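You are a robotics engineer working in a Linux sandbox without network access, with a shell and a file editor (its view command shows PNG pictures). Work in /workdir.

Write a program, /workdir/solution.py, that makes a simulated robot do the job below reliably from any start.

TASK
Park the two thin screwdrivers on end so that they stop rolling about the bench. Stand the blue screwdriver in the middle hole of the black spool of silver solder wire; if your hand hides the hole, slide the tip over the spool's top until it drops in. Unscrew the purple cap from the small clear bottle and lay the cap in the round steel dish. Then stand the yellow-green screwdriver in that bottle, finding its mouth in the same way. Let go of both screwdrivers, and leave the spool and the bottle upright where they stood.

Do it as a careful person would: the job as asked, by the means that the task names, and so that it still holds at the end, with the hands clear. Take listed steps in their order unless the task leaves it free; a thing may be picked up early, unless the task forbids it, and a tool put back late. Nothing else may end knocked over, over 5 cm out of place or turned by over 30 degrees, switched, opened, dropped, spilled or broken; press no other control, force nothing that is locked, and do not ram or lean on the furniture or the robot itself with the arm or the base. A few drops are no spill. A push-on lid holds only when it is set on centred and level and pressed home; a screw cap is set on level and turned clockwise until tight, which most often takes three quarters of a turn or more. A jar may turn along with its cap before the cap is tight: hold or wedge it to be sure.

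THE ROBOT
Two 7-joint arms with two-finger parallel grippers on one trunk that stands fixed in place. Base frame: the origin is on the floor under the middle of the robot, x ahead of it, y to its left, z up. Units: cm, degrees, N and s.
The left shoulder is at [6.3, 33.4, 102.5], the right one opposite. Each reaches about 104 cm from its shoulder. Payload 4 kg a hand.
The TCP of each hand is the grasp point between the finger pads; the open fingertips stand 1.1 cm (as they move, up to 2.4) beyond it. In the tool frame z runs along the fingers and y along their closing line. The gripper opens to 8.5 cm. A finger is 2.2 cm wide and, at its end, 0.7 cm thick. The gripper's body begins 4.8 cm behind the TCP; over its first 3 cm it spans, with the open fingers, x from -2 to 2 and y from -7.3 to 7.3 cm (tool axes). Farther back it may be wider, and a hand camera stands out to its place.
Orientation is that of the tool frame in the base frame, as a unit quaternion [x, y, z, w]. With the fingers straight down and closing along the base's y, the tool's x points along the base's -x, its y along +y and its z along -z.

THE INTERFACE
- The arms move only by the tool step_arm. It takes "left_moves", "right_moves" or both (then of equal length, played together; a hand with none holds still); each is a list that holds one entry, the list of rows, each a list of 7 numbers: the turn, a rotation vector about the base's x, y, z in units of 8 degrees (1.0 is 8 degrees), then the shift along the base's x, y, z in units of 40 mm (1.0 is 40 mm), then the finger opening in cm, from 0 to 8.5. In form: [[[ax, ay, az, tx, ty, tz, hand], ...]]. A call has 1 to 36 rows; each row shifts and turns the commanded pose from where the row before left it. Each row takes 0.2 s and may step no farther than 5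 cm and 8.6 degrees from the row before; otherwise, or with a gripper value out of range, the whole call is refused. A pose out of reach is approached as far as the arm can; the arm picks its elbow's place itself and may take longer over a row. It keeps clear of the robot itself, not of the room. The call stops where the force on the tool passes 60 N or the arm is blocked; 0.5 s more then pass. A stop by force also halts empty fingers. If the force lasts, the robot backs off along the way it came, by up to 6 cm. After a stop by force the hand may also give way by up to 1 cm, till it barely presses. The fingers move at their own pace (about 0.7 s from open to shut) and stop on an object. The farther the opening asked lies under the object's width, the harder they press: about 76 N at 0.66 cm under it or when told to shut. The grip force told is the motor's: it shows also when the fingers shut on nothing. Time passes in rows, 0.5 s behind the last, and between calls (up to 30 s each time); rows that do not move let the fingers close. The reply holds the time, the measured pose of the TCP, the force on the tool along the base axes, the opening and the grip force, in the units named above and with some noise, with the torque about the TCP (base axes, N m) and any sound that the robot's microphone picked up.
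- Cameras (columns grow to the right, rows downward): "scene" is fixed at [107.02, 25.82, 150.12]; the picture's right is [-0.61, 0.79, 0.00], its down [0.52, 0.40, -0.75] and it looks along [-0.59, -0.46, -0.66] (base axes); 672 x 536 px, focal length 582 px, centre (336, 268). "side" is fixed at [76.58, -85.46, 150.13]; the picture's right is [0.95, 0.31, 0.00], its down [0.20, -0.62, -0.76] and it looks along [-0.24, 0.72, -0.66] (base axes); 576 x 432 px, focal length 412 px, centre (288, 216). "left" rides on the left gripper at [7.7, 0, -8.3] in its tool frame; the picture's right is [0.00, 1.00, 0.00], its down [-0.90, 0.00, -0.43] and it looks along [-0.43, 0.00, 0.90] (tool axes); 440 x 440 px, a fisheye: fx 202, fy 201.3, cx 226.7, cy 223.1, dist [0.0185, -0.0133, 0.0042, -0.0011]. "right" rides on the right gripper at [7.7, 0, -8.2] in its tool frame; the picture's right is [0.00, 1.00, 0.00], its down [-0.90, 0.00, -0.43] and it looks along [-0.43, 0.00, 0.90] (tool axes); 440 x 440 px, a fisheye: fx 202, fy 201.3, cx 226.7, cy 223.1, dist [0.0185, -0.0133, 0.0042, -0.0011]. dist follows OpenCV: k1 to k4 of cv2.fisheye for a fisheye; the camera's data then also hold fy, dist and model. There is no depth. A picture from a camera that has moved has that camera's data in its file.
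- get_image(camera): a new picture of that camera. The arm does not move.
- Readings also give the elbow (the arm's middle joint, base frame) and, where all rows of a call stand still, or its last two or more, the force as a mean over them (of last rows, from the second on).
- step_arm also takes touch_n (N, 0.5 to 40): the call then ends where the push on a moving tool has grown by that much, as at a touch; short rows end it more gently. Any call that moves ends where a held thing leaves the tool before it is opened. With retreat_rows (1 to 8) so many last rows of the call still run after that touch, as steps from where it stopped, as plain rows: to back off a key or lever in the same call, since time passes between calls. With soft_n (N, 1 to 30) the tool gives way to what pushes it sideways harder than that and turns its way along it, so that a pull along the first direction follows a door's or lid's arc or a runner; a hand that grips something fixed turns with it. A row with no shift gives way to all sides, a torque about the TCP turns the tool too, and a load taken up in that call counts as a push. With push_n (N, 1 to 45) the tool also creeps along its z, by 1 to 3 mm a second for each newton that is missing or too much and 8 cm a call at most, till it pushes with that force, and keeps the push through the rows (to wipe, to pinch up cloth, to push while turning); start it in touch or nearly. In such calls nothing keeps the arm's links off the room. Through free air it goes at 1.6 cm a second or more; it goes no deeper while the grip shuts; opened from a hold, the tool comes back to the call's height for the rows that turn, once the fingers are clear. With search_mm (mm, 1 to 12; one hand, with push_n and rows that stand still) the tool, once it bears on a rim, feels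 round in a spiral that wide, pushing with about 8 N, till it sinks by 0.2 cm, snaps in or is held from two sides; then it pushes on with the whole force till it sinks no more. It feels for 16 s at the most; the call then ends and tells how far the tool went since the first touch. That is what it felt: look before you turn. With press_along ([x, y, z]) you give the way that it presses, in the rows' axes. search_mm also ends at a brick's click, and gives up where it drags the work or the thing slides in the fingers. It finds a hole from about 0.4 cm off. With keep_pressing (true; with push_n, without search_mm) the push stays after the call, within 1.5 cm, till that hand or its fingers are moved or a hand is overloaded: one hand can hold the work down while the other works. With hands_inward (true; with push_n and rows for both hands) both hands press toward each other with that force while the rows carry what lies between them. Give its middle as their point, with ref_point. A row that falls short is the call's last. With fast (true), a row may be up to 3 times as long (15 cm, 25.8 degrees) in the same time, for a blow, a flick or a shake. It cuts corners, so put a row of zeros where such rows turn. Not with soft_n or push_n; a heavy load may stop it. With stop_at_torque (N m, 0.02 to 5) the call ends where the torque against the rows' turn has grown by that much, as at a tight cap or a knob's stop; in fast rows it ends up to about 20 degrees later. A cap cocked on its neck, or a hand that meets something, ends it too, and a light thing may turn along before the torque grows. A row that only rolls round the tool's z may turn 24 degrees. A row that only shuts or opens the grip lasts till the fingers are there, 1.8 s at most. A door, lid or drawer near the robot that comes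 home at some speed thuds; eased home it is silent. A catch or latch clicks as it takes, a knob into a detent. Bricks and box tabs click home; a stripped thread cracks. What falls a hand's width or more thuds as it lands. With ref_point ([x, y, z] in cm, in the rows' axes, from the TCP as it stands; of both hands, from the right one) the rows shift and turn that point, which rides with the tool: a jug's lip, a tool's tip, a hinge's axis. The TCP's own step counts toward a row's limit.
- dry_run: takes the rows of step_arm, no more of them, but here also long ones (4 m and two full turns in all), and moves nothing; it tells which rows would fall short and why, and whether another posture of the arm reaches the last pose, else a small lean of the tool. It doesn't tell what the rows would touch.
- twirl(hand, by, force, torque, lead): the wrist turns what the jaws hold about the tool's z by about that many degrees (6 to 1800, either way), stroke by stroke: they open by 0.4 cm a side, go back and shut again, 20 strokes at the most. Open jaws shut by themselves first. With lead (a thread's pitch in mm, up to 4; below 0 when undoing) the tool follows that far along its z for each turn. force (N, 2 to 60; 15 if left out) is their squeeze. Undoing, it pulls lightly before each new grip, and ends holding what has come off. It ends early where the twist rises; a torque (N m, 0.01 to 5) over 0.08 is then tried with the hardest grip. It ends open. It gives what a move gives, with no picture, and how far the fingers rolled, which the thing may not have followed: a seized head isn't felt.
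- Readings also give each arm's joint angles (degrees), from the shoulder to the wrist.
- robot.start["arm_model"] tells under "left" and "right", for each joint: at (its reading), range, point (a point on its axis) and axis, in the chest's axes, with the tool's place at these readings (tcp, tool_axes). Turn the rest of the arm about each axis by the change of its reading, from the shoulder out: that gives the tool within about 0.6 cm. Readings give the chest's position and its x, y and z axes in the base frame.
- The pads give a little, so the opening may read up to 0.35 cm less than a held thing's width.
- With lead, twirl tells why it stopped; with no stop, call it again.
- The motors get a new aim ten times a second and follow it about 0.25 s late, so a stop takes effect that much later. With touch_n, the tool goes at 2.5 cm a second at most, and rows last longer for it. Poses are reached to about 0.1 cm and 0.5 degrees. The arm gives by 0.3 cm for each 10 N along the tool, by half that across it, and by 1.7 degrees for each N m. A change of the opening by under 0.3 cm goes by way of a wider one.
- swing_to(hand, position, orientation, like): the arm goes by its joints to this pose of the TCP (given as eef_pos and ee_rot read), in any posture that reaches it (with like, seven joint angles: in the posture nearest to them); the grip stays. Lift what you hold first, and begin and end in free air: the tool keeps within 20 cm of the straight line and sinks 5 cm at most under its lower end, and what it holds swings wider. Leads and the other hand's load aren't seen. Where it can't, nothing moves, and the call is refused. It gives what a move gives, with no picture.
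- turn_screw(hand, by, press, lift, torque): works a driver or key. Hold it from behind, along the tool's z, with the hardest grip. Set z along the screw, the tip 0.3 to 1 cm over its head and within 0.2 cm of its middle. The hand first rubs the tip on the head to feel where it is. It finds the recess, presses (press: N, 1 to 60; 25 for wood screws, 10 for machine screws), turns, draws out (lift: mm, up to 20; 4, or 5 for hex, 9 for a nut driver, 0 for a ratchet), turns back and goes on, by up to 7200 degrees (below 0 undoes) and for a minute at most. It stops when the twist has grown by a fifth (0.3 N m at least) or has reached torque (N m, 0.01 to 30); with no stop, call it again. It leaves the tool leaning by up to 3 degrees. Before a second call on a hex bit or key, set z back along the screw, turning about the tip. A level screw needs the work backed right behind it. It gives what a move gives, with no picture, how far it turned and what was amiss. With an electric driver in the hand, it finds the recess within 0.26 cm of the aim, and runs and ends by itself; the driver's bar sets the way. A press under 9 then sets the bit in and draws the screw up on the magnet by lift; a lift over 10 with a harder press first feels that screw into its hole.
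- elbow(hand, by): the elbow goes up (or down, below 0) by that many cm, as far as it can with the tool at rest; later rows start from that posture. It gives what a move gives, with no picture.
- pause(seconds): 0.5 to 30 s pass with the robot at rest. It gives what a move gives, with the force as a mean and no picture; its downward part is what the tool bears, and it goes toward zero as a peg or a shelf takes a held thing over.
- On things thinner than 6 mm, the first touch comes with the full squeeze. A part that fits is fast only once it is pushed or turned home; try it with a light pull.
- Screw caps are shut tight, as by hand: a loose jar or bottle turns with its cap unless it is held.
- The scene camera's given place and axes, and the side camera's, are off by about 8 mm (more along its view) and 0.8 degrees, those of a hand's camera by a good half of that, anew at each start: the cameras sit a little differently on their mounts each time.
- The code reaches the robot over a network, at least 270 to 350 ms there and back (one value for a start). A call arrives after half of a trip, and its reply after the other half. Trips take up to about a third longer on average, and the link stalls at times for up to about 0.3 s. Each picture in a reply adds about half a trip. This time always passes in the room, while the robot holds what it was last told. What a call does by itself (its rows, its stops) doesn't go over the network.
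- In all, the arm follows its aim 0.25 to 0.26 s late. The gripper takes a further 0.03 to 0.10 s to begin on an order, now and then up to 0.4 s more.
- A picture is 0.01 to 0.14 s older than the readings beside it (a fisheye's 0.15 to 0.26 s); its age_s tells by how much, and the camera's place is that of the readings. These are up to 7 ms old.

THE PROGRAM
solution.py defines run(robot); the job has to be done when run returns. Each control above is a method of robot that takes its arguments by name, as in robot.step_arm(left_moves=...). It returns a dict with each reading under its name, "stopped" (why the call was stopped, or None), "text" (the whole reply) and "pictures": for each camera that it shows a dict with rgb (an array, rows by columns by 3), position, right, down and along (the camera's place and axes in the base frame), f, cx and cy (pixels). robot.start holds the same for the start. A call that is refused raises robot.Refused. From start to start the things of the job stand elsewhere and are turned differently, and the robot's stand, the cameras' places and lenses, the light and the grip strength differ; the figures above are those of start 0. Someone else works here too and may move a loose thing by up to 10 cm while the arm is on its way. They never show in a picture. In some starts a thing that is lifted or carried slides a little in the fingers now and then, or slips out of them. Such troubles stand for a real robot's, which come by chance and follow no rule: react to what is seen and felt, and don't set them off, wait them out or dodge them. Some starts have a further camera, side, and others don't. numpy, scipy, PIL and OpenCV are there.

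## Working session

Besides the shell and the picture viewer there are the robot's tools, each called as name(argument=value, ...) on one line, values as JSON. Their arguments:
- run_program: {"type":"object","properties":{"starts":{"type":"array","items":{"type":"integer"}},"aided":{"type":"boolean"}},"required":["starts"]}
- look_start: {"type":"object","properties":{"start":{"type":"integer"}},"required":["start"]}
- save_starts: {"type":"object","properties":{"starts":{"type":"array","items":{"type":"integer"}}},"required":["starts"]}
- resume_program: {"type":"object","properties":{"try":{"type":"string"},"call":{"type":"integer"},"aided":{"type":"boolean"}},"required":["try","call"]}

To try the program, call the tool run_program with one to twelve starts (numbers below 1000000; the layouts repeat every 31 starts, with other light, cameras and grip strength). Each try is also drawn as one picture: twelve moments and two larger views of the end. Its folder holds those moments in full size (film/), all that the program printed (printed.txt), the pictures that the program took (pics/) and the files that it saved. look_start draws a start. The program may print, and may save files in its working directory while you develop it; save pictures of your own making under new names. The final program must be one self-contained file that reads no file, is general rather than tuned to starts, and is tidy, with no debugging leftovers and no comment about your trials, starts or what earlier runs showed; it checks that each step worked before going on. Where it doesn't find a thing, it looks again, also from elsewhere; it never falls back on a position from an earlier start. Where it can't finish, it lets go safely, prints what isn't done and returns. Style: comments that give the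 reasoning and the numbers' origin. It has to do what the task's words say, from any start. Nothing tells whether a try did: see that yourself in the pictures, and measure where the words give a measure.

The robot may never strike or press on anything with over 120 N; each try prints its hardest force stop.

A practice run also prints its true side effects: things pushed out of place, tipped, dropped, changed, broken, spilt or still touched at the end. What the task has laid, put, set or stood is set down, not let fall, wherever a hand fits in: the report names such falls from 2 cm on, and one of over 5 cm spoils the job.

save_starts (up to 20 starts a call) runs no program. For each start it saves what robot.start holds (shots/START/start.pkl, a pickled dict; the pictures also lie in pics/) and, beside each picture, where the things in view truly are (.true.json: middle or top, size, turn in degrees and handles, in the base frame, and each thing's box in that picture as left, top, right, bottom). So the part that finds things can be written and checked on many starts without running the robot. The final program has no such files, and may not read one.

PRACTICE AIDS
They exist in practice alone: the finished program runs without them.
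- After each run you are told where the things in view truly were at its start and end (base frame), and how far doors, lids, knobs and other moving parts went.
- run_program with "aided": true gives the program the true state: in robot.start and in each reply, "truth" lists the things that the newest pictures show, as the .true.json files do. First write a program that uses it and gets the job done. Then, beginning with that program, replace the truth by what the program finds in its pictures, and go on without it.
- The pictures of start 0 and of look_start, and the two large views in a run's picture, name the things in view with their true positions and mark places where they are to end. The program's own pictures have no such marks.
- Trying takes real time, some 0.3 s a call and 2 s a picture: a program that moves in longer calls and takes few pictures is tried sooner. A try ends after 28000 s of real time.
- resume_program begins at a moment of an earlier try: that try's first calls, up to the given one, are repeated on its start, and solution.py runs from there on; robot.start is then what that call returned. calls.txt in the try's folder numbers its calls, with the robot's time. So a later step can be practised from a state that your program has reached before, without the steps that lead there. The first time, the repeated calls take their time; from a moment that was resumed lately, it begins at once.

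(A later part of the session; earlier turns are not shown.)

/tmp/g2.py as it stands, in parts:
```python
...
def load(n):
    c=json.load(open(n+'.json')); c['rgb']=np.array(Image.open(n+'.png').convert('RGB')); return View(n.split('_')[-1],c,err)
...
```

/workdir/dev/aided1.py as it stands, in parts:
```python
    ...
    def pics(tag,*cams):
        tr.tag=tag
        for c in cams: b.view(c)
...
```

```bash
cd /workdir && cat src/50_plan.py
```

```text
# ---------------------------------------------------------------------------------------- planning
# Each planner lists many candidate poses, drops those out of reach or too near to something, and
# ranks the rest. Scores are in arbitrary points; room to spare counts up to a comfortable amount.

PICK_GAP = 3.2       # leaves a good centimetre on either side of a handle
PICK_RISE = 5.0      # the hand takes its last look from this far over the grasp
TIP_LIFT = 0.08      # the fingertips' height over the bench as they close
HOVER = 1.5          # the tip's height over the hole while it is lined up
RETREAT = 7.0        # a let-go screwdriver's butt leans out by up to 5 cm


def combinations(*choices):
    return np.array(list(itertools.product(*choices)), float).T


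def merit(slack, clearance):
    """Points for room to spare; minus infinity where there is too little."""
    points = 1.0 * np.minimum(slack, 2.0) + 1.5 * np.minimum(clearance, 2.5)
    return np.where((slack > 0) & (clearance > 0.5), points, -np.inf)


def rate(arm, room, stations, other=None, fingers_on_bench=False):
    """The merit of candidates that each have to pass several stations, given as (poses, gap)."""
    slack = np.min([arm.slack(poses) for poses, _ in stations], 0)
    clearance = np.zeros_like(slack)
    live = np.flatnonzero(slack > 0)
    if len(live):
        bodies = [arm.balls(poses.pick(live), gap) for poses, gap in stations]
        gaps = [room.clearance(body, fingers_on_bench) for body in bodies]
        if other is not None:
            gaps += [ball_gap(body, other) - ARM_GAP for body in bodies]
        clearance[live] = np.min(gaps, 0)
    return merit(slack, clearance)


ARM_GAP = 1.5        # the controller itself keeps the arms apart, so they need more room

Grasp = namedtuple("Grasp", "score hand pose rod")  # rod: the screwdriver in tool axes


def grasps(hand, arm, room, driver, rod, grip_at, leans, skews=(0,)):
    """Ways to pinch a lying screwdriver, best first.

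    The hand leans along the screwdriver, so that both fingertips come down to the bench. It may roll
    a little, too: up to 8 degrees the higher pad still reaches below the handle's middle.
    A skewed grasp turns the screwdriver into line as the fingers close.
    """
    lean, spin, roll, skew = combinations(leans, (0, 180), (0, -4, 4, -8, 8), skews)
    azimuth = heading(rod.axis) + skew
    r = leaning(azimuth, lean, spin, roll)
    along = rot_z(azimuth)[..., 0]
    # The pads meet the handle on a short line across their lowest corner; find the middle of that line.
    slant, tipped = np.radians(np.maximum(np.abs(lean), 0.01)), np.radians(np.abs(roll))
    depth = (driver.radius - TIP_LIFT - (driver.radius + FINGER_THICKNESS) * np.sin(tipped)) / np.cos(tipped)
    behind = depth * np.tan(slant)
    ahead = np.minimum(depth / np.tan(slant), 2 * FINGER_HALF_WIDTH / np.cos(slant) - behind)
    toward = np.where(lean >= 0, 1.0, -1.0)
    middle = at_height(rod.butt + grip_at * rod.axis, room.bench + driver.radius)
    below = -(rot_z(azimuth) @ rot_x(roll))[..., 2]
    corner = middle - along * (toward * (ahead - behind) / 2)[:, None] + below * depth[:, None]
    corner_in_tool = np.stack([-FINGER_HALF_WIDTH * toward * np.where(spin == 0, 1, -1), 0 * lean,
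                               0 * lean + fingertip_reach(2 * driver.radius)], -1)
    poses = pose_with(r, corner_in_tool, corner)
    stations = [(arm.drawn_in(poses.shifted(rise * UP)), PICK_GAP) for rise in (PICK_RISE / 2, PICK_RISE)]
    score = rate(arm, room, [(poses, PICK_GAP), (poses.shifted(1.5 * UP), PICK_GAP)] + stations, None, True)
    score -= (lean / 35) ** 2 + 0.35 * np.abs(roll) + 0.15 * np.abs(skew)
    found = []
    for k in np.argsort(-score)[:np.isfinite(score).sum()]:
        pose = poses.pick(k)
        held = Rod((middle - grip_at * along[k] - pose.p) @ pose.r, along[k] @ pose.r)
        found.append(Grasp(score[k], hand, pose, held))
    return found


def upright_axes(held, azimuth):
    """Tool axes that make a held screwdriver point straight down, the fingers toward `azimuth`."""
    down = unit(held.axis)
    forward = unit(UP - down * down[2])
    return rot_z(azimuth) @ np.array([forward, np.cross(forward, down), -down])


def plan_standing(arm, room, driver, held, foot, start):
    """The best side from which to lower a held screwdriver into its holder: (score, azimuth)."""
    azimuths = np.arange(-180.0, 180.0, 10.0)
    tip = held.butt + driver.length * held.axis
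    down = pose_with(upright_axes(held, azimuths), tip, at_height(foot, room.bench))
    hover = pose_with(down.r, tip, at_height(foot, room.bench + HOLDER_HEIGHT[driver.holder] + HOVER))
    score = rate(arm, room.without(driver.holder), [(hover, 1.0), (down, 5.0), (down.backed(RETREAT), 5.0)])
    score -= np.abs(arm.joints(hover) - arm.joints(start))[:, 4:].sum(-1) / 250
    return score.max(), azimuths[score.argmax()]


def plan_direct(arms, room, driver, rod, foot):
    """The best grasp with which the screwdriver can be stood in its holder, or None.

    The fingers have to point toward the tip or straight down: when the screwdriver is upright the
    hand then lies level or above it, clear of the bench.
    """
    best = None
    for hand, arm in arms.items():
        for grasp in grasps(hand, arm, room, driver, rod, driver.grip_at, range(0, 51, 10))[:8]:
            score = grasp.score + plan_standing(arm, room, driver, grasp.rod, foot, grasp.pose)[0]
            if np.isfinite(score) and (best is None or score > best.score):
                best = grasp._replace(score=score)
    return best


def plan_relay(arms, room, later_room, driver, rod, foot, is_free):
    """A grasp and a pose to lay the screwdriver down at, such that it can be stood from there."""
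    options = []
    for hand, arm in arms.items():
        found = [grasp for grip_at in (2.2, 4.5, driver.colour_span[1] - 1.7)
                 for grasp in grasps(hand, arm, room, driver, rod, grip_at, range(-50, 51, 10), (0, -15, 15, -30, 30))]
        options += sorted(found, key=lambda grasp: -grasp.score)[:3]
    x, y, turn = combinations(np.arange(-24, 25, 4), np.arange(-32, 33, 4), np.arange(-180, 180, 20))
    middle = rod.butt + rod.axis * driver.length / 2
    middles = middle + np.stack([x, y, 0 * x], -1)
    for grasp in sorted(options, key=lambda grasp: -grasp.score):
        arm = arms[grasp.hand]
        poses = pose_with(rot_z(turn) @ grasp.pose.r, grasp.rod.butt + grasp.rod.axis * driver.length / 2, middles)
        line = poses.points(grasp.rod.butt + np.linspace(0, driver.length, 5)[:, None] * grasp.rod.axis)
        axes = poses.r @ grasp.rod.axis
        space = later_room.distance(line).min(-1)
        # A quick test that some hand has an easy grasp there saves most of the full plans.
        easy = np.max([other.slack(Pose(line[:, 1] + 2 * UP, leaning(np.degrees(np.arctan2(axes[:, 1], axes[:, 0])), 20, 180)))
                       for other in arms.values()], 0)
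        live = np.flatnonzero(is_free(line).all(-1) & (space > 3) & (easy > 1) & (arm.slack(poses) > 0))
        if not len(live):
            continue
        spots = poses.pick(live)
        score = rate(arm, room, [(spots, PICK_GAP), (spots.shifted(PICK_RISE * UP), PICK_GAP)], None, True)
        score += (0.4 * np.minimum(space, 9) - 0.08 * np.hypot(x, y) - np.abs(turn) / 120)[live]
        for k in np.argsort(-score)[:min(12, np.isfinite(score).sum())]:
            then = plan_direct(arms, later_room, driver, Rod(line[live[k], 0], axes[live[k]]), foot)
            if then is not None and then.score > GOOD_PLAN:
                return grasp, spots.pick(k)
    return None


GOOD_PLAN = 7.0      # of the 11.5 points that a grasp and its standing pose can get together

HOLD_GAP, CAP_GAP = 7.5, 5.4   # openings with which the fingers go round the bottle and the cap
HOLD_BACK = 7.0                # the holding hand comes in and leaves along its fingers by this much
CAP_LET_GO = 4.6
CAP_RISE = 4.0
Uncapping = namedtuple("Uncapping", "score holder hold turner lean spin first stroke")


def bottle_grip(foot, azimuth, lean, height):
    """The holding hand's pose: the pads' front half on the bottle's body."""
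    return pose_with(leaning(azimuth, lean), [0, 0, 0.9], foot + np.multiply.outer(height, UP))


def cap_in_tool(lean):
    """The middle of the gripped cap in tool axes; the pads' lowest corner ends 0.25 cm over its edge."""
    lean = np.radians(lean)
    inset = (CAP_HEIGHT / 2 - 0.25 - FINGER_HALF_WIDTH * np.sin(lean)) / np.cos(lean)
    # A leaning pad meets the cap on the upright line through its lowest corner, shifted toward the middle.
    aside = 0.55 * np.sin(lean)
    return aside * np.cos(lean), fingertip_reach(2 * CAP_RADIUS) - inset - aside * np.sin(lean)


def cap_grip(middle, azimuth, lean, spin):
    x, z = cap_in_tool(lean)
    return pose_with(leaning(azimuth, lean, spin), [x if spin else -x, 0, z], middle)


def plan_dish(arm, room, grip, cap, dish, other=None):
    """Where in the dish, and turned how, to lay a cap held with the pose `grip`: (score, pose).

    `cap` is the cap's middle in tool axes. The pose is for the cap resting at the bench's height.
    """
    turn, x, y = combinations(np.arange(-180, 180, 15), (0, -1.5, 1.5), (0, -1.5, 1.5))
    spots = at_height(dish, room.bench + CAP_HEIGHT / 2) + np.stack([x, y, 0 * x], -1)
    poses = pose_with(rot_z(turn) @ grip.r, cap, spots)
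    stations = [(poses.shifted(rise * UP), CAP_LET_GO) for rise in (0.2, DISH_HEIGHT + 2)]
    score = rate(arm, room, stations, other, True) - 0.5 * np.hypot(x, y)
    score -= np.abs(arm.joints(poses) - arm.joints(grip))[:, 4:].sum(-1) / 250
    return score.max(), poses.pick(score.argmax())


def longest_stroke(points, joints, most):
    """The best run of neighbouring candidates that a wrist passes without a jump: (score, first, steps)."""
    best = (-np.inf, 0, 0)
    smooth = np.abs(np.roll(joints, -1, 0) - joints).max(-1) < 40
    worst = points
    for steps in range(1, most + 1):
        worst = np.where(np.roll(smooth, 1 - steps), np.minimum(worst, np.roll(points, -steps)), -np.inf)
        if steps >= 3:
            best = max(best, (worst.max() + 2.0 * np.log(steps), int(worst.argmax()), steps))
    return best


def plan_uncapping(arms, room, foot, dish):
    """Ways to unscrew the cap, best first. `room` is without the bottle.

    One hand holds the body from the side, nearly level so that its camera stays clear of the other.
    That one grips the cap from above. Where it can't reach straight down it leans, and its wrist then
    goes round the bottle's axis in each stroke.
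    """
    plans = []
    azimuths = np.arange(-180.0, 180.0, 10.0)
    cap = foot + (CAP_TOP - CAP_HEIGHT / 2) * UP
    for holder in HANDS:
        arm, turner = arms[holder], arms[OTHER[holder]]
        azimuth, lean, height = combinations(azimuths, (70, 78, 86), (5.5, 6.6))
        holds = bottle_grip(foot, azimuth, lean, height)
        hold_score = rate(arm, room, [(holds.backed(back), HOLD_GAP) for back in (0, HOLD_BACK / 2, HOLD_BACK)])
        live = np.flatnonzero(hold_score > hold_score.max() - 2.5)
        for cap_lean, spin in [(0, 0)] + list(itertools.product((10, 20, 30, 40, 50), (0, 180))):
            grips = cap_grip(cap, azimuths, cap_lean, spin)
            alone = rate(turner, room, [(grips, CAP_GAP), (grips.shifted(2.5 * UP), CAP_GAP)])
            if not len(live) or not np.isfinite(alone).any():
                continue
            grip = grips.pick(alone.argmax())
            to_dish = plan_dish(turner, room, grip, (cap - grip.p) @ grip.r, dish)[0]
            body, joints = turner.balls(grips, CAP_GAP), turner.joints(grips)
            for k in live if np.isfinite(to_dish) else []:
                apart = ball_gap(body, arm.balls(holds.pick(k), 2 * BOTTLE_RADIUS))
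                score, first, steps = longest_stroke(alone + merit(2.0, apart - 0.5), joints, 12)
                score += hold_score[k] + 0.3 * to_dish - (cap_lean / 25) ** 2
                if np.isfinite(score):
                    plans.append(Uncapping(score, holder, (azimuth[k], lean[k], height[k]), OTHER[holder],
                                           cap_lean, spin, azimuths[first], 10.0 * steps))
    return sorted(plans, key=lambda plan: -plan.score)


def plan_look(arm, room, start, gap, target, others, across=None, steep=False):
    """Poses from which a hand's camera sees `target` from near by, best first.

    `others` are the other arm's balls, `across` a level line to look along, if it matters.
    """
    bearing, rise, distance = combinations(np.arange(0, 360, 20), (45, 65, 80) if steep else (20, 35, 50), (17, 23, 31))
    sight = (rot_z(bearing) @ rot_y(rise))[..., 0]
    eyes = target - sight * distance[:, None]
    ray = target - sight[:, None] * (distance[:, None] * np.linspace(0.25, 1, 8))[..., None]
    open_view = np.minimum(room.distance(ray).min(-1), ball_gap((ray, np.zeros(8)), others))
    view_score = np.minimum(open_view, 3.0) - 0.2 * distance + (0.04 * rise if steep else -0.03 * np.abs(rise - 35))
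    if across is not None:
        view_score += 6 * np.minimum(np.abs(sight @ across), 0.75)
    axes = leaning(*combinations(np.arange(0, 360, 20), (10, 35, 55, 75), np.arange(0, 360, 90)))
    # The fingers fill the picture's lower third, so aim for 10 degrees over its middle.
    aim = axes @ (CAMERA_AXES_IN_TOOL @ [0, -0.17, 0.985])
    centred = sight @ aim.T
    i, j = np.nonzero((centred > np.cos(np.radians(24))) & (open_view > 1.0)[:, None])
    poses = pose_with(axes[j], CAMERA_IN_TOOL, eyes[i])
    score = view_score[i] + 10 * centred[i, j] - np.abs(arm.joints(poses) - arm.joints(start)).sum(-1) / 200
    live = np.flatnonzero(arm.slack(poses) > 0)
    live = live[np.argsort(-score[live])[:500]]
    if not len(live):
        return []
    poses = poses.pick(live)
    score = score[live] + rate(arm, room, [(poses, gap), (poses.shifted(-1.5 * UP), gap)], (others[0], others[1] + 1.5))
    return [poses.pick(k) for k in np.argsort(-score)[:min(6, np.isfinite(score).sum())]]


def straight(start, goal, count):
    share = np.linspace(0, 1, count + 1)[:, None]
    return Pose(start.p + share * (goal.p - start.p), turned(share * turn_between(start.r, goal.r)) @ start.r)


def crossings(arm, start, goal):
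    """Ways between two poses: straight, and with the wrist's joints turning evenly.

    The latter never meets a joint's end, where the shortest turn may.
    """
    q0, q1 = arm.joints(start), arm.joints(goal)
    count = int(max(3, norm(goal.p - start.p) / 2.0, np.abs(q1 - q0).max() / 5))
    line = straight(start, goal, count)
    share = np.linspace(0, 1, count + 1)[:, None]
    wrist = arm.wrist(start) + share * (arm.wrist(goal) - arm.wrist(start))
    r = arm.tool_axes(wrist, (q0 + share * (q1 - q0))[:, 4:])
    return line, Pose(line.p, r), Pose(wrist + arm.hand * r[..., 2], r)


def plan_paths(arm, room, start, goal, gap, load, others, over_bench=None):
    """Clear paths (up, across, down) from one pose to another, cheapest first.

    With a load, low paths that stay over the bench are preferred: it is the least far to fall.
    """
    paths = []
    for rise in (0, 3, 6, 10, 14, 19, 25, 32):
        cruise = min(start.p[2], goal.p[2]) + rise
        lifted, lowering = (arm.drawn_in(end.shifted(max(cruise - end.p[2], 0) * UP)) for end in (start, goal))
        up = straight(start, lifted, int(norm(lifted.p - start.p) / 2) + 1)
        down = straight(lowering, goal, int(norm(lowering.p - goal.p) / 2) + 1)
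        for across in crossings(arm, lifted, lowering):
            legs = (up, arm.drawn_in(across), down)
            path = Pose(np.concatenate([leg.p for leg in legs]), np.concatenate([leg.r for leg in legs]))
            slack, steps = arm.slack(path), np.abs(np.diff(arm.joints(path), axis=0))
            if slack.min() < min(slack[0], slack[-1], 0) - 0.3 or steps.max() > 40:
                continue
            body = arm.balls(path, gap, load)
            clearance = np.minimum(room.clearance(body), ball_gap(body, others) - ARM_GAP)
            # Near its ends the path may be as tight as they are; on the way it needs 2 cm.
            index = np.arange(len(clearance))
            needed = np.minimum(clearance[0] + 0.15 * index, clearance[-1] + 0.15 * index[::-1]) - 0.8
            if (clearance < np.minimum(np.maximum(needed, min(clearance[0], clearance[-1], 0.6) - 0.2), 2.0)).any():
                continue
            cost = norm(np.diff(path.p, axis=0)).sum() + 0.1 * steps.sum()
            if load is not None:
                cost += path.p[:, 2].max() + 5 * (~over_bench(path.points(load[:, :3]).mean(-2))).sum()
            paths.append((cost, path))
        if len(paths) >= 4:
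            break
    return [path for _, path in sorted(paths, key=lambda entry: entry[0])]
```

```bash
cd /workdir && cat src/60_body.py dev/trace.py dev/aided1.py dev/lib.py dev/show.py
```

```text
# ---------------------------------------------------------------------------------- moving the robot

class Dropped(Setback):
    """What the hand held is no longer in it."""


class Body:
    """The robot's controls, with poses in place of rows."""

    def __init__(self, robot):
        self.robot = robot
        self.state = robot.start
        chest = np.array(robot.start["chest position"], float)
        self.arms = {hand: Arm(robot.start["arm_model"][hand], chest) for hand in HANDS}
        self.opening = {hand: OPEN for hand in HANDS}
        self.load = {hand: None for hand in HANDS}  # balls in tool axes
        self.camera_errors = {}

    def pose(self, hand):
        return Pose(np.array(self.state[hand + "_eef_pos"], float),
                    Rotation.from_quat(self.state[hand + "_ee_rot"]).as_matrix())

    def gap(self, hand):
        return float(np.clip(self.state[hand + "_finger_gap"], 0, OPEN))

    def balls(self, hand):
        return self.arms[hand].balls(self.pose(hand), self.gap(hand), self.load[hand],
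                                     np.array(self.state[hand + "_elbow"], float))

    def view(self, camera, picture=None):
        if picture is None:
            picture = self.robot.get_image(camera=camera)["pictures"][camera]
        return View(camera, picture, self.camera_errors, self.gap(camera) if camera in HANDS else OPEN)

    def rows(self, hand, path, step, turn):
        """Rows of even pace from the present pose along a path: at most `step` cm and `turn` degrees each."""
        start = self.pose(hand)
        p = np.vstack([start.p, path.p.reshape(-1, 3)])
        r = Rotation.from_matrix(np.concatenate([start.r[None], path.r.reshape(-1, 3, 3)]))
        turns = (r[1:] * r[:-1].inv()).as_rotvec(degrees=True)
        effort = np.append(0, np.cumsum(np.maximum(norm(np.diff(p, axis=0)) / step, norm(turns) / turn) + 1e-6))
        at = np.interp(np.linspace(0, effort[-1], int(np.ceil(effort[-1])) + 1), effort, np.arange(len(p)))
        leg = np.minimum(at.astype(int), len(turns) - 1)
        share = (at - leg)[:, None]
        p = p[leg] + share * (p[leg + 1] - p[leg])
        r = Rotation.from_rotvec(share * turns[leg], degrees=True) * r[leg]
        # A row counts turns in units of 8 degrees and shifts in units of 4 cm.
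        return np.column_stack([(r[1:] * r[:-1].inv()).as_rotvec(degrees=True) / 8, np.diff(p, axis=0) / 4,
                                np.full(len(p) - 1, self.opening[hand])]).tolist()

    def play(self, hand, rows, **options):
        """Run rows; returns why they were stopped, or None."""
        for first in range(0, len(rows), 36):
            self.state = self.robot.step_arm(**{hand + "_moves": [rows[first:first + 36]]}, **options)
            # Even the thinnest handle keeps the fingers 0.45 cm apart.
            if self.load[hand] is not None and self.gap(hand) < 0.2:
                self.load[hand] = None
                raise Dropped(f"the {hand} hand has lost what it held")
            if self.state["stopped"]:
                return self.state["stopped"]
            if any(hand in key and "out of reach" in key for key in self.state):
                break
        return None

    def follow(self, hand, path, step=3.0, turn=7.5, touch=None, tolerance=0.6):
        """Move along a path or straight to a pose. With `touch` (N), tells whether something was met."""
        options = {} if touch is None else {"touch_n": touch}
        stopped = self.play(hand, self.rows(hand, path, step, turn), **options)
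        if stopped and touch is not None:
            return True
        goal, now = Pose(path.p.reshape(-1, 3)[-1], path.r.reshape(-1, 3, 3)[-1]), self.pose(hand)
        if stopped or norm(goal.p - now.p) > tolerance or norm(turn_between(now.r, goal.r)) > 5 * tolerance:
            raise Setback(f"the {hand} hand did not get to its pose: {stopped or 'out of reach'}")
        return False

    def grip(self, hand, opening):
        """Set the opening and wait for the fingers; returns the gap they end at."""
        self.opening[hand] = float(np.clip(opening, 0, OPEN))
        if opening > self.gap(hand):
            self.load[hand] = None
        self.play(hand, [[0.0] * 6 + [self.opening[hand]]])
        return self.gap(hand)

    def wait(self, seconds):
        self.state = self.robot.pause(seconds=seconds)

    def force(self, hand):
        """The force on the tool as a mean over a second; single readings scatter by about 0.6 N."""
        self.wait(1.0)
        return np.array(self.state[hand + "_mean force"], float)

    def can_follow(self, hand, path):
        step, turn = 3.0, 7.5
        while len(rows := self.rows(hand, path, step, turn)) > 36:
            step, turn = 1.2 * step, 1.2 * turn
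        try:
            return "short" not in self.robot.dry_run(**{hand + "_moves": [rows]})["text"]
        except self.robot.Refused:
            return False

    def swing(self, hand, goal):
        """Go to a pose in free air by the joints, ending with the elbow up. Tells whether it went."""
        try:
            self.state = self.robot.swing_to(hand=hand, position=goal.p.tolist(),
                                             orientation=Rotation.from_matrix(goal.r).as_quat().tolist(),
                                             like=self.arms[hand].joints(goal).tolist())
        except self.robot.Refused:
            return False
        return bool(norm(self.pose(hand).p - goal.p) < 1.0)

    def travel(self, hand, goal, room, over_bench):
        """Go to a pose by a clear path, if there is one that the arm can follow. Tells whether it went."""
        paths = plan_paths(self.arms[hand], room, self.pose(hand), goal, max(self.gap(hand), self.opening[hand]),
                           self.load[hand], self.balls(OTHER[hand]), over_bench)
        for path in paths:
            if self.can_follow(hand, path):
                self.follow(hand, path, *((3.5, 8.0) if self.load[hand] is None else (2.0, 6.0)))
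                return True
        return False

    def park_pose(self, hand):
        """High and to the side, out of the other arm's way, with the camera on the bench."""
        arm = self.arms[hand]
        return Pose(arm.shoulder + [46, 5 * arm.side, 4], leaning(-10 * arm.side, 35))


# ---- development only
import pickle as _pk
np.set_printoptions(precision=2,suppress=True,linewidth=170)
class Tracer:
    def __init__(s,robot):
        s.r=robot; s.start=robot.start; s.Refused=robot.Refused; s.n=0; s.truth={}; s.pics=[]; s.last=robot.start; s.f=open('trace.txt','w'); s.note(robot.start); s.tag='start'
        for c,p in robot.start.get('pictures',{}).items(): s.keep(c,p)
    def note(s,r):
        for t in r.get('truth',[]) or []:
            if t['name'] not in('blue screwdriver','green screwdriver','lid','solder spool','small clear bottle','steel parts dish'): continue
            o=s.truth.get(t['name'])
            if o and 'centre' in t and 'centre' in o and norm(np.array(o['centre'])-t['centre'])>0.25 and (t['foot_top_z'][0]<78.3): s.log('    TRUTH',t['name'],o['centre'],'->',t['centre'],t.get('yaw'),t.get('tilt'))
            s.truth[t['name']]=t
    def keep(s,c,p): s.pics.append(dict(n=s.n,cam=c,pic=p,tag=s.tag,truth=dict(s.truth),state={k:v for k,v in s.last.items() if k not in('pictures','truth')}))
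    def log(s,*a): print(f'[{s.n}]',*a,file=s.f,flush=True)
    def save(s): _pk.dump(s.pics,open('pics.pkl','wb'))
    def __getattr__(s,name):
        def call(**k):
            try: r=getattr(s.r,name)(**k)
            except s.r.Refused as e:
                s.n+=1; s.log(name,'REFUSED',e); raise
            s.n+=1; s.note(r)
            if name=='get_image': s.keep(k['camera'],r['pictures'][k['camera']]); s.log('  pic',len(s.pics)-1,k['camera'],s.tag)
            elif name=='dry_run':
                if 'every row' not in r['text']: s.log('  dry',r['text'])
            else:
                s.last=r; h=k.get('hand') or ('left' if 'left_moves' in k else 'right' if 'right_moves' in k else getattr(s,'h_','left')); s.h_=h
                ex=[l for l in r['text'].split('\n') if not l.startswith(('left_','right_','time','chest')) and 'joints allow' not in l]
                s.log(' ',name[:5],h[0],len(k[h+'_moves'][0]) if h+'_moves' in k else '',{a:b for a,b in k.items() if a.endswith(('_n','torque'))} or '','t',r['time'],r[h+'_eef_pos'],'F',r.get(h+'_mean force',r[h+'_ft_force']),'M',r[h+'_moment'],'g',r[h+'_finger_gap'],'q',[round(x) for x in r[h+'_joint angles']],' | '.join(ex)[:230].replace('; the commanded pose now lies on the row\'s line, as far along as the tool got',''))
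            return r
        if name=='h_': raise AttributeError
        return call

def run(robot):
    tr=Tracer(robot)
    try: job(tr)
    finally: tr.save()
def job(tr):
    b=Body(tr); th=tr.truth; T={}
    for n,D in(('blue screwdriver',BLUE),('green screwdriver',GREEN)):
        ax=level(th[n]['yaw']-90); T[D]=Rod(np.array(th[n]['centre'])-ax*D.length/2,ax)
    for n,k in(('solder spool','spool'),('small clear bottle','bottle'),('steel parts dish','dish')): T[k]=at_height(th[n]['centre'],78)
    xmin=min([T[k][0] for k in('spool','bottle','dish')]+[T[k].butt[0] for k in (BLUE,GREEN)])
    ob=lambda p:(p[...,0]>xmin)&(p[...,0]<85)
    def go(h,goal,*wo):
        if not b.travel(h,goal,Room(78,T,wo),ob):
            assert b.travel(OTHER[h],b.park_pose(OTHER[h]),Room(78,T,wo),ob); assert b.travel(h,goal,Room(78,T,wo),ob)
    def pics(tag,*cams):
        tr.tag=tag
        for c in cams: b.view(c)
    for h in('right','left'): print(b.swing(h,b.park_pose(h)))
    for h in HANDS:
        s=b.arms[h].side; sh=b.arms[h].shoulder; pics('cal',h)
        for p,r in(([58,-20*s,-4],leaning(-55*s,40)),([56,-8*s,-5],leaning(0,0,-150*s)),([58,0,-4],leaning(50*s,45))):
            go(h,Pose(sh+p,r)); pics('cal',h)
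        go(h,b.park_pose(h))
    def pick(g,D):
        h=g.hand; arm=b.arms[h]; b.opening[h]=PICK_GAP
        go(h,arm.drawn_in(g.pose.shifted(PICK_RISE*UP))); pics('prepick',h)
        b.follow(h,g.pose.shifted(0.5*UP),1.0)
        t=b.follow(h,g.pose.shifted(-0.6*UP),0.07,touch=2.5); tr.log('touch',t,b.pose(h).p-g.pose.p)
        b.follow(h,g.pose,0.1)
        tr.log('gap',b.grip(h,1.6),b.grip(h,0),b.force(h)); del T[D]
        b.load[h]=np.array([[*(g.rod.butt+k*g.rod.axis),.5] for k in np.linspace(.5,D.length-.5,8)])
        b.follow(h,arm.drawn_in(g.pose.shifted(3*UP)),0.7); pics('lifted',h,'scene'); inhand(h,D,g)
    def inhand(h,D,g):
        t=tr.truth['blue screwdriver' if D is BLUE else 'green screwdriver']; P=b.pose(h)
        tr.log('inhand',t,'exp',P.point(g.rod.butt+g.rod.axis*D.length/2),P.r@g.rod.axis)
    def stand(D):
        room=Room(78,T,[D]); g=plan_direct(b.arms,room,D,T[D],T[D.holder])
        if g is None or g.score<GOOD_PLAN:
            g,spot=plan_relay(b.arms,room,room,D,T[D],T[D.holder],ob); pick(g,D); h=g.hand
            go(h,spot.shifted(2*UP)); b.follow(h,spot.shifted(-0.5*UP),0.1,touch=2.5); b.grip(h,PICK_GAP); b.follow(h,spot.shifted(5*UP),1)
            T[D]=Rod(spot.point(g.rod.butt),spot.r@g.rod.axis); g=plan_direct(b.arms,room,D,T[D],T[D.holder])
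        pick(g,D); h=g.hand; o=OTHER[h]; arm=b.arms[h]
        sc,az=plan_standing(arm,room,D,g.rod,T[D.holder],g.pose)
        top=T[D.holder]+HOLDER_HEIGHT[D.holder]*UP; tip=g.rod.butt+D.length*g.rod.axis
        hov=pose_with(upright_axes(g.rod,az),tip,top+HOVER*UP); go(h,hov); b.follow(h,hov)
        for lk in plan_look(b.arms[o],room,b.pose(o),8.5,top+3*UP,b.balls(h),hov.r[:,1]):
            if b.travel(o,lk,room,ob): break
        pics('hover',h,o,'scene','side'); inhand(h,D,g)
        down=pose_with(hov.r,tip,T[D.holder])
        t=b.follow(h,down.shifted(1.2*UP),0.3,touch=2.5)
        t=b.follow(h,down.shifted(-0.6*UP),0.07,touch=2); tr.log('bottom',t,b.pose(h).point(tip),b.force(h))
        pics('down',o); inhand(h,D,g)
        b.grip(h,2); b.grip(h,5); pics('letgo',o); b.follow(h,b.pose(h).backed(RETREAT),0.7); pics('stood',h,o,'scene','side'); inhand(h,D,g)
        b.opening[h]=8.5
        go(o,b.park_pose(o))
        t=tr.truth['blue screwdriver' if D is BLUE else 'green screwdriver']; ax=unit(T[D.holder]+1.4*UP-t['centre']); T[D]=Rod(t['centre']-ax*D.length/2,ax)
        go(h,b.park_pose(h))
    stand(BLUE)
    foot=T['bottle']; P=plan_uncapping(b.arms,Room(78,T,['bottle']),foot,T['dish'])[0]; tr.log(P)
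    H,U=P.holder,P.turner; hold=bottle_grip(foot,*P.hold); b.opening[H]=HOLD_GAP; b.opening[U]=CAP_GAP
    go(H,hold.backed(HOLD_BACK)); pics('prehold',H); b.follow(H,hold,1); tr.log('hold',b.grip(H,5.4),b.grip(H,3.5),b.force(H)); pics('hold',H)
    cap=foot+(CAP_TOP-CAP_HEIGHT/2)*UP
    g0=cap_grip(cap,P.first,P.lean,P.spin); go(U,b.arms[U].drawn_in(g0.shifted(CAP_RISE*UP))); pics('precap',U,H); b.follow(U,g0,1)
    for k in range(20):
        b.grip(U,2.5); p0=b.pose(U)
        an=np.arange(0,P.stroke+1,5); ps=[p0.swung(rot_z(x),cap).shifted(UP*0.45*x/360) for x in an]
        b.follow(U,Pose(np.array([q.p for q in ps]),np.array([q.r for q in ps])),1,6)
        pics('stroke',H); tr.log(tr.truth.get('lid'),tr.truth['small clear bottle']['centre'],b.pose(H).p,b.force(U))
        p1=b.pose(U); up=0; t=False
        while up<1.2:
            b.follow(U,b.pose(U).shifted(0.3*UP),0.15); up+=0.3
            if b.force(U)[2]<-3: t=True; break
        if not t: break
        b.follow(U,b.pose(U).shifted(-up*UP),0.3); b.grip(U,CAP_LET_GO); cap=cap+UP*0.45*P.stroke/360; g0=cap_grip(cap,P.first,P.lean,P.spin)
        b.follow(U,cap_grip(cap,P.first+an[::-1],P.lean,P.spin))
    b.follow(U,b.arms[U].drawn_in(b.pose(U).shifted(3*UP)),0.5); pics('capoff',H,U)
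    c=(cap-g0.p)@g0.r; b.load[U]=np.array([[*c,1.9]])
    b.grip(H,HOLD_GAP); b.follow(H,hold.backed(HOLD_BACK),1)
    sc,pl=plan_dish(b.arms[U],Room(78,T),b.pose(U),c,T['dish'],b.balls(H))
    go(U,pl.shifted(6.5*UP)); pics('overdish',U,H); b.follow(U,pl.shifted(1*UP),1); t=b.follow(U,pl.shifted(-.5*UP),0.07,touch=2.5); tr.log('dish',t,b.pose(U).p-pl.p)
    b.grip(U,CAP_LET_GO); b.follow(U,pl.shifted(6.5*UP),1); pics('laid',U,'scene','side')
    for h in HANDS: b.opening[h]=8.5; go(h,b.park_pose(h))
    for lk in plan_look(b.arms[U],Room(78,T),b.pose(U),8.5,foot+11*UP,b.balls(H),steep=True):
        if b.travel(U,lk,Room(78,T),ob): break
    pics('open',U); go(U,b.park_pose(U))
    stand(GREEN)
import glob,json,pickle,time
for _f in sorted(glob.glob('/workdir/src/*.py')): exec(compile(open(_f).read(),_f,'exec'))
np.set_printoptions(precision=2,suppress=True,linewidth=170)
def truth_things(th):
    T={}
    for n,D in(('blue screwdriver',BLUE),('green screwdriver',GREEN)):
        ax=level(th[n]['yaw']-90); T[D]=Rod(np.array(th[n]['centre'])-ax*D.length/2,ax)
    for n,k in(('solder spool','spool'),('small clear bottle','bottle'),('steel parts dish','dish')): T[k]=at_height(th[n]['centre'],78)
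    return T
def load_start(s):
    d=pickle.load(open(f'/workdir/shots/{s}/start.pkl','rb')); th={}
    for c in d['pictures']:
        for t in json.load(open(f'/workdir/shots/{s}/pics/000_{c}.true.json'))['things']: th[t['name']]=t
    return d,truth_things(th)
import sys,pickle,glob,numpy as np,cv2
# show.py out cols size run:idx|tag[/cam] ...
out,cols,size=sys.argv[1],int(sys.argv[2]),int(sys.argv[3]); ims=[]; C={}
for a in sys.argv[4:]:
    r,sel=a.split(':')
    if r not in C: C[r]=pickle.load(open(glob.glob(f'/workdir/runs/{int(r.split(".")[0]):03d}_start'+(r.split('.')[1] if '.' in r else '*')+'/pics.pkl')[0],'rb'))
    for s in sel.split(','):
        for i,p in enumerate(C[r]):
            if s in(str(i),p['tag'],p['tag']+'/'+p['cam']):
                im=p['pic']['rgb']; k=size/im.shape[1]; im=cv2.resize(im,None,fx=k,fy=k,interpolation=cv2.INTER_CUBIC)
                o=np.zeros((size,size,3),np.uint8); o[:im.shape[0]]=im[:size,:size]; cv2.putText(o,f"{r}:{i} {p['cam']} {p['tag']}",(2,12),0,.45,(255,255,0)); ims.append(o)
while len(ims)%cols: ims.append(ims[0]*0)
cv2.imwrite(out,np.vstack([np.hstack(ims[i:i+cols]) for i in range(0,len(ims),cols)])[...,::-1])
```

View /workdir/start0/pics/000_scene.png

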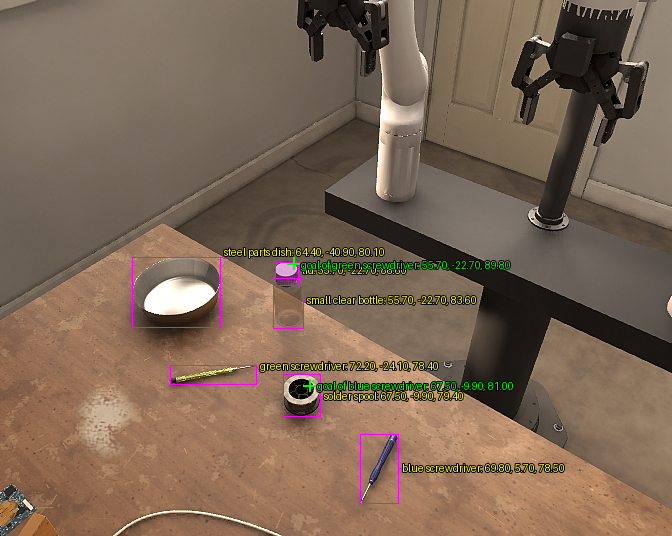

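```bash
cd /workdir && nproc && free -g && python3 -c "
import pickle,glob
for f in sorted(glob.glob('runs/*/pics.pkl')):
    P=pickle.load(open(f,'rb')); print(f,len(P),' '.join(f\"{i}:{p['tag']}/{p['cam'][0:2]}\" for i,p in enumerate(P)) if isinstance(P,list) and 'tag' in P[0] else '')
" ; python3 dev/show.py pics/a.png 4 440 6.3:cal
```

```text
2
               total        used        free      shared  buff/cache   available
Mem:               3           0           3           0           0           3
Swap:              0           0           0
runs/004_start0/pics.pkl 31 0:start/sc 1:start/ri 2:start/le 3:start/si 4:cal/le 5:cal/le 6:cal/le 7:cal/le 8:cal/ri 9:cal/ri 10:cal/ri 11:cal/ri 12:prepick/le 13:lifted/le 14:lifted/sc 15:hover/le 16:hover/ri 17:hover/sc 18:hover/si 19:down/ri 20:letgo/ri 21:stood/le 22:stood/ri 23:stood/sc 24:stood/si 25:prehold/le 26:hold/le 27:precap/ri 28:precap/le 29:stroke/le 30:stroke/le
runs/005_start0/pics.pkl 30 0:start/sc 1:start/si 2:prehold/le 3:hold/le 4:precap/ri 5:precap/le 6:stroke/le 7:stroke/le 8:stroke/le 9:capoff/le 10:capoff/ri 11:overdish/ri 12:overdish/le 13:laid/ri 14:laid/sc 15:laid/si 16:open/ri 17:prepick/ri 18:lifted/ri 19:lifted/sc 20:hover/ri 21:hover/le 22:hover/sc 23:hover/si 24:down/le 25:letgo/le 26:stood/ri 27:stood/le 28:stood/sc 29:stood/si
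runs/006_start1/pics.pkl 52 0:start/sc 1:start/ri 2:start/le 3:start/si 4:cal/le 5:cal/le 6:cal/le 7:cal/le 8:cal/ri 9:cal/ri 10:cal/ri 11:cal/ri 12:prepick/ri 13:lifted/ri 14:lifted/sc 15:hover/ri 16:hover/le 17:hover/sc 18:hover/si 19:down/le 20:letgo/le 21:stood/ri 22:stood/le 23:stood/sc 24:stood/si 25:prehold/le 26:hold/le 27:precap/ri 28:precap/le 29:stroke/le 30:stroke/le 31:stroke/le 32:stroke/le 33:stroke/le 34:stroke/le 35:capoff/le 36:capoff/ri 37:overdish/ri 38:overdish/le 39:laid/ri 40:laid/sc 41:laid/si 42:open/ri 43:prepick/ri 44:lifted/ri 45:lifted/sc 46:hover/ri 47:hover/le 48:hover/sc 49:hover/si 50:down/le 51:letgo/le
runs/006_start2/pics.pkl 15 0:start/sc 1:start/ri 2:start/le 3:start/si 4:cal/le 5:cal/le 6:cal/le 7:cal/le 8:cal/ri 9:cal/ri 10:cal/ri 11:cal/ri 12:prepick/ri 13:lifted/ri 14:lifted/sc
runs/006_start3/pics.pkl 54 0:start/sc 1:start/ri 2:start/le 3:start/si 4:cal/le 5:cal/le 6:cal/le 7:cal/le 8:cal/ri 9:cal/ri 10:cal/ri 11:cal/ri 12:prepick/ri 13:lifted/ri 14:lifted/sc 15:hover/ri 16:hover/le 17:hover/sc 18:hover/si 19:down/le 20:letgo/le 21:stood/ri 22:stood/le 23:stood/sc 24:stood/si 25:prehold/le 26:hold/le 27:precap/ri 28:precap/le 29:stroke/le 30:stroke/le 31:stroke/le 32:stroke/le 33:capoff/le 34:capoff/ri 35:overdish/ri 36:overdish/le 37:laid/ri 38:laid/sc 39:laid/si 40:open/ri 41:prepick/le 42:lifted/le 43:lifted/sc 44:hover/le 45:hover/ri 46:hover/sc 47:hover/si 48:down/ri 49:letgo/ri 50:stood/le 51:stood/ri 52:stood/sc 53:stood/si
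runs/006_start4/pics.pkl 53 0:start/sc 1:start/ri 2:start/le 3:start/si 4:cal/le 5:cal/le 6:cal/le 7:cal/le 8:cal/ri 9:cal/ri 10:cal/ri 11:cal/ri 12:prepick/ri 13:lifted/ri 14:lifted/sc 15:hover/ri 16:hover/le 17:hover/sc 18:hover/si 19:down/le 20:letgo/le 21:stood/ri 22:stood/le 23:stood/sc 24:stood/si 25:prehold/le 26:hold/le 27:precap/ri 28:precap/le 29:stroke/le 30:stroke/le 31:stroke/le 32:capoff/le 33:capoff/ri 34:overdish/ri 35:overdish/le 36:laid/ri 37:laid/sc 38:laid/si 39:open/ri 40:prepick/ri 41:lifted/ri 42:lifted/sc 43:hover/ri 44:hover/le 45:hover/sc 46:hover/si 47:down/le 48:letgo/le 49:stood/ri 50:stood/le 51:stood/sc 52:stood/si
runs/006_start5/pics.pkl 25 0:start/sc 1:start/ri 2:start/le 3:start/si 4:cal/le 5:cal/le 6:cal/le 7:cal/le 8:cal/ri 9:cal/ri 10:cal/ri 11:cal/ri 12:prepick/le 13:lifted/le 14:lifted/sc 15:hover/le 16:hover/ri 17:hover/sc 18:hover/si 19:down/ri 20:letgo/ri 21:stood/le 22:stood/ri 23:stood/sc 24:stood/si
runs/006_start7/pics.pkl 43 0:start/sc 1:start/ri 2:start/le 3:start/si 4:cal/le 5:cal/le 6:cal/le 7:cal/le 8:cal/ri 9:cal/ri 10:cal/ri 11:cal/ri 12:prepick/le 13:lifted/le 14:lifted/sc 15:hover/le 16:hover/ri 17:hover/sc 18:hover/si 19:down/ri 20:letgo/ri 21:stood/le 22:stood/ri 23:stood/sc 24:stood/si 25:prehold/le 26:hold/le 27:precap/ri 28:precap/le 29:stroke/le 30:stroke/le 31:stroke/le 32:capoff/le 33:capoff/ri 34:overdish/ri 35:overdish/le 36:laid/ri 37:laid/sc 38:laid/si 39:open/ri 40:prepick/ri 41:lifted/ri 42:lifted/sc
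```

View /workdir/pics/a.png

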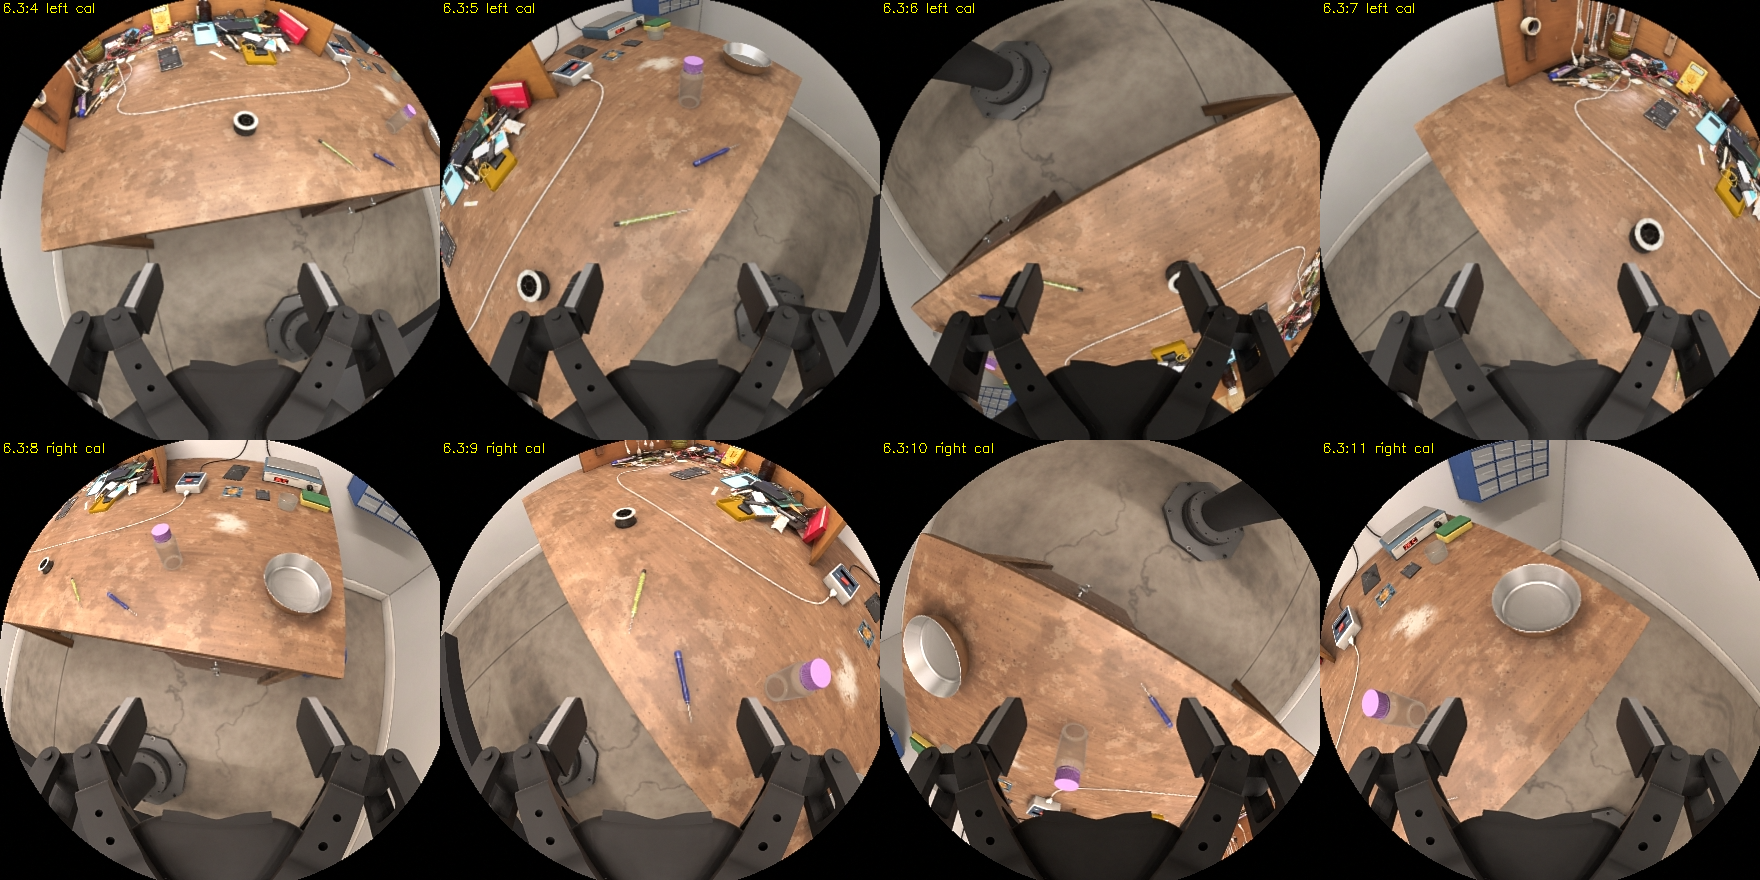

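```bash
cd /workdir && python3 dev/show.py pics/b.png 4 440 6.3:12,13,15,16,19,20,21,22,25,26,27,28 && python3 dev/show.py pics/c.png 4 440 6.3:29,33,34,35,36,37,40,41,44,45,49,50
```

```text
(no output)
```

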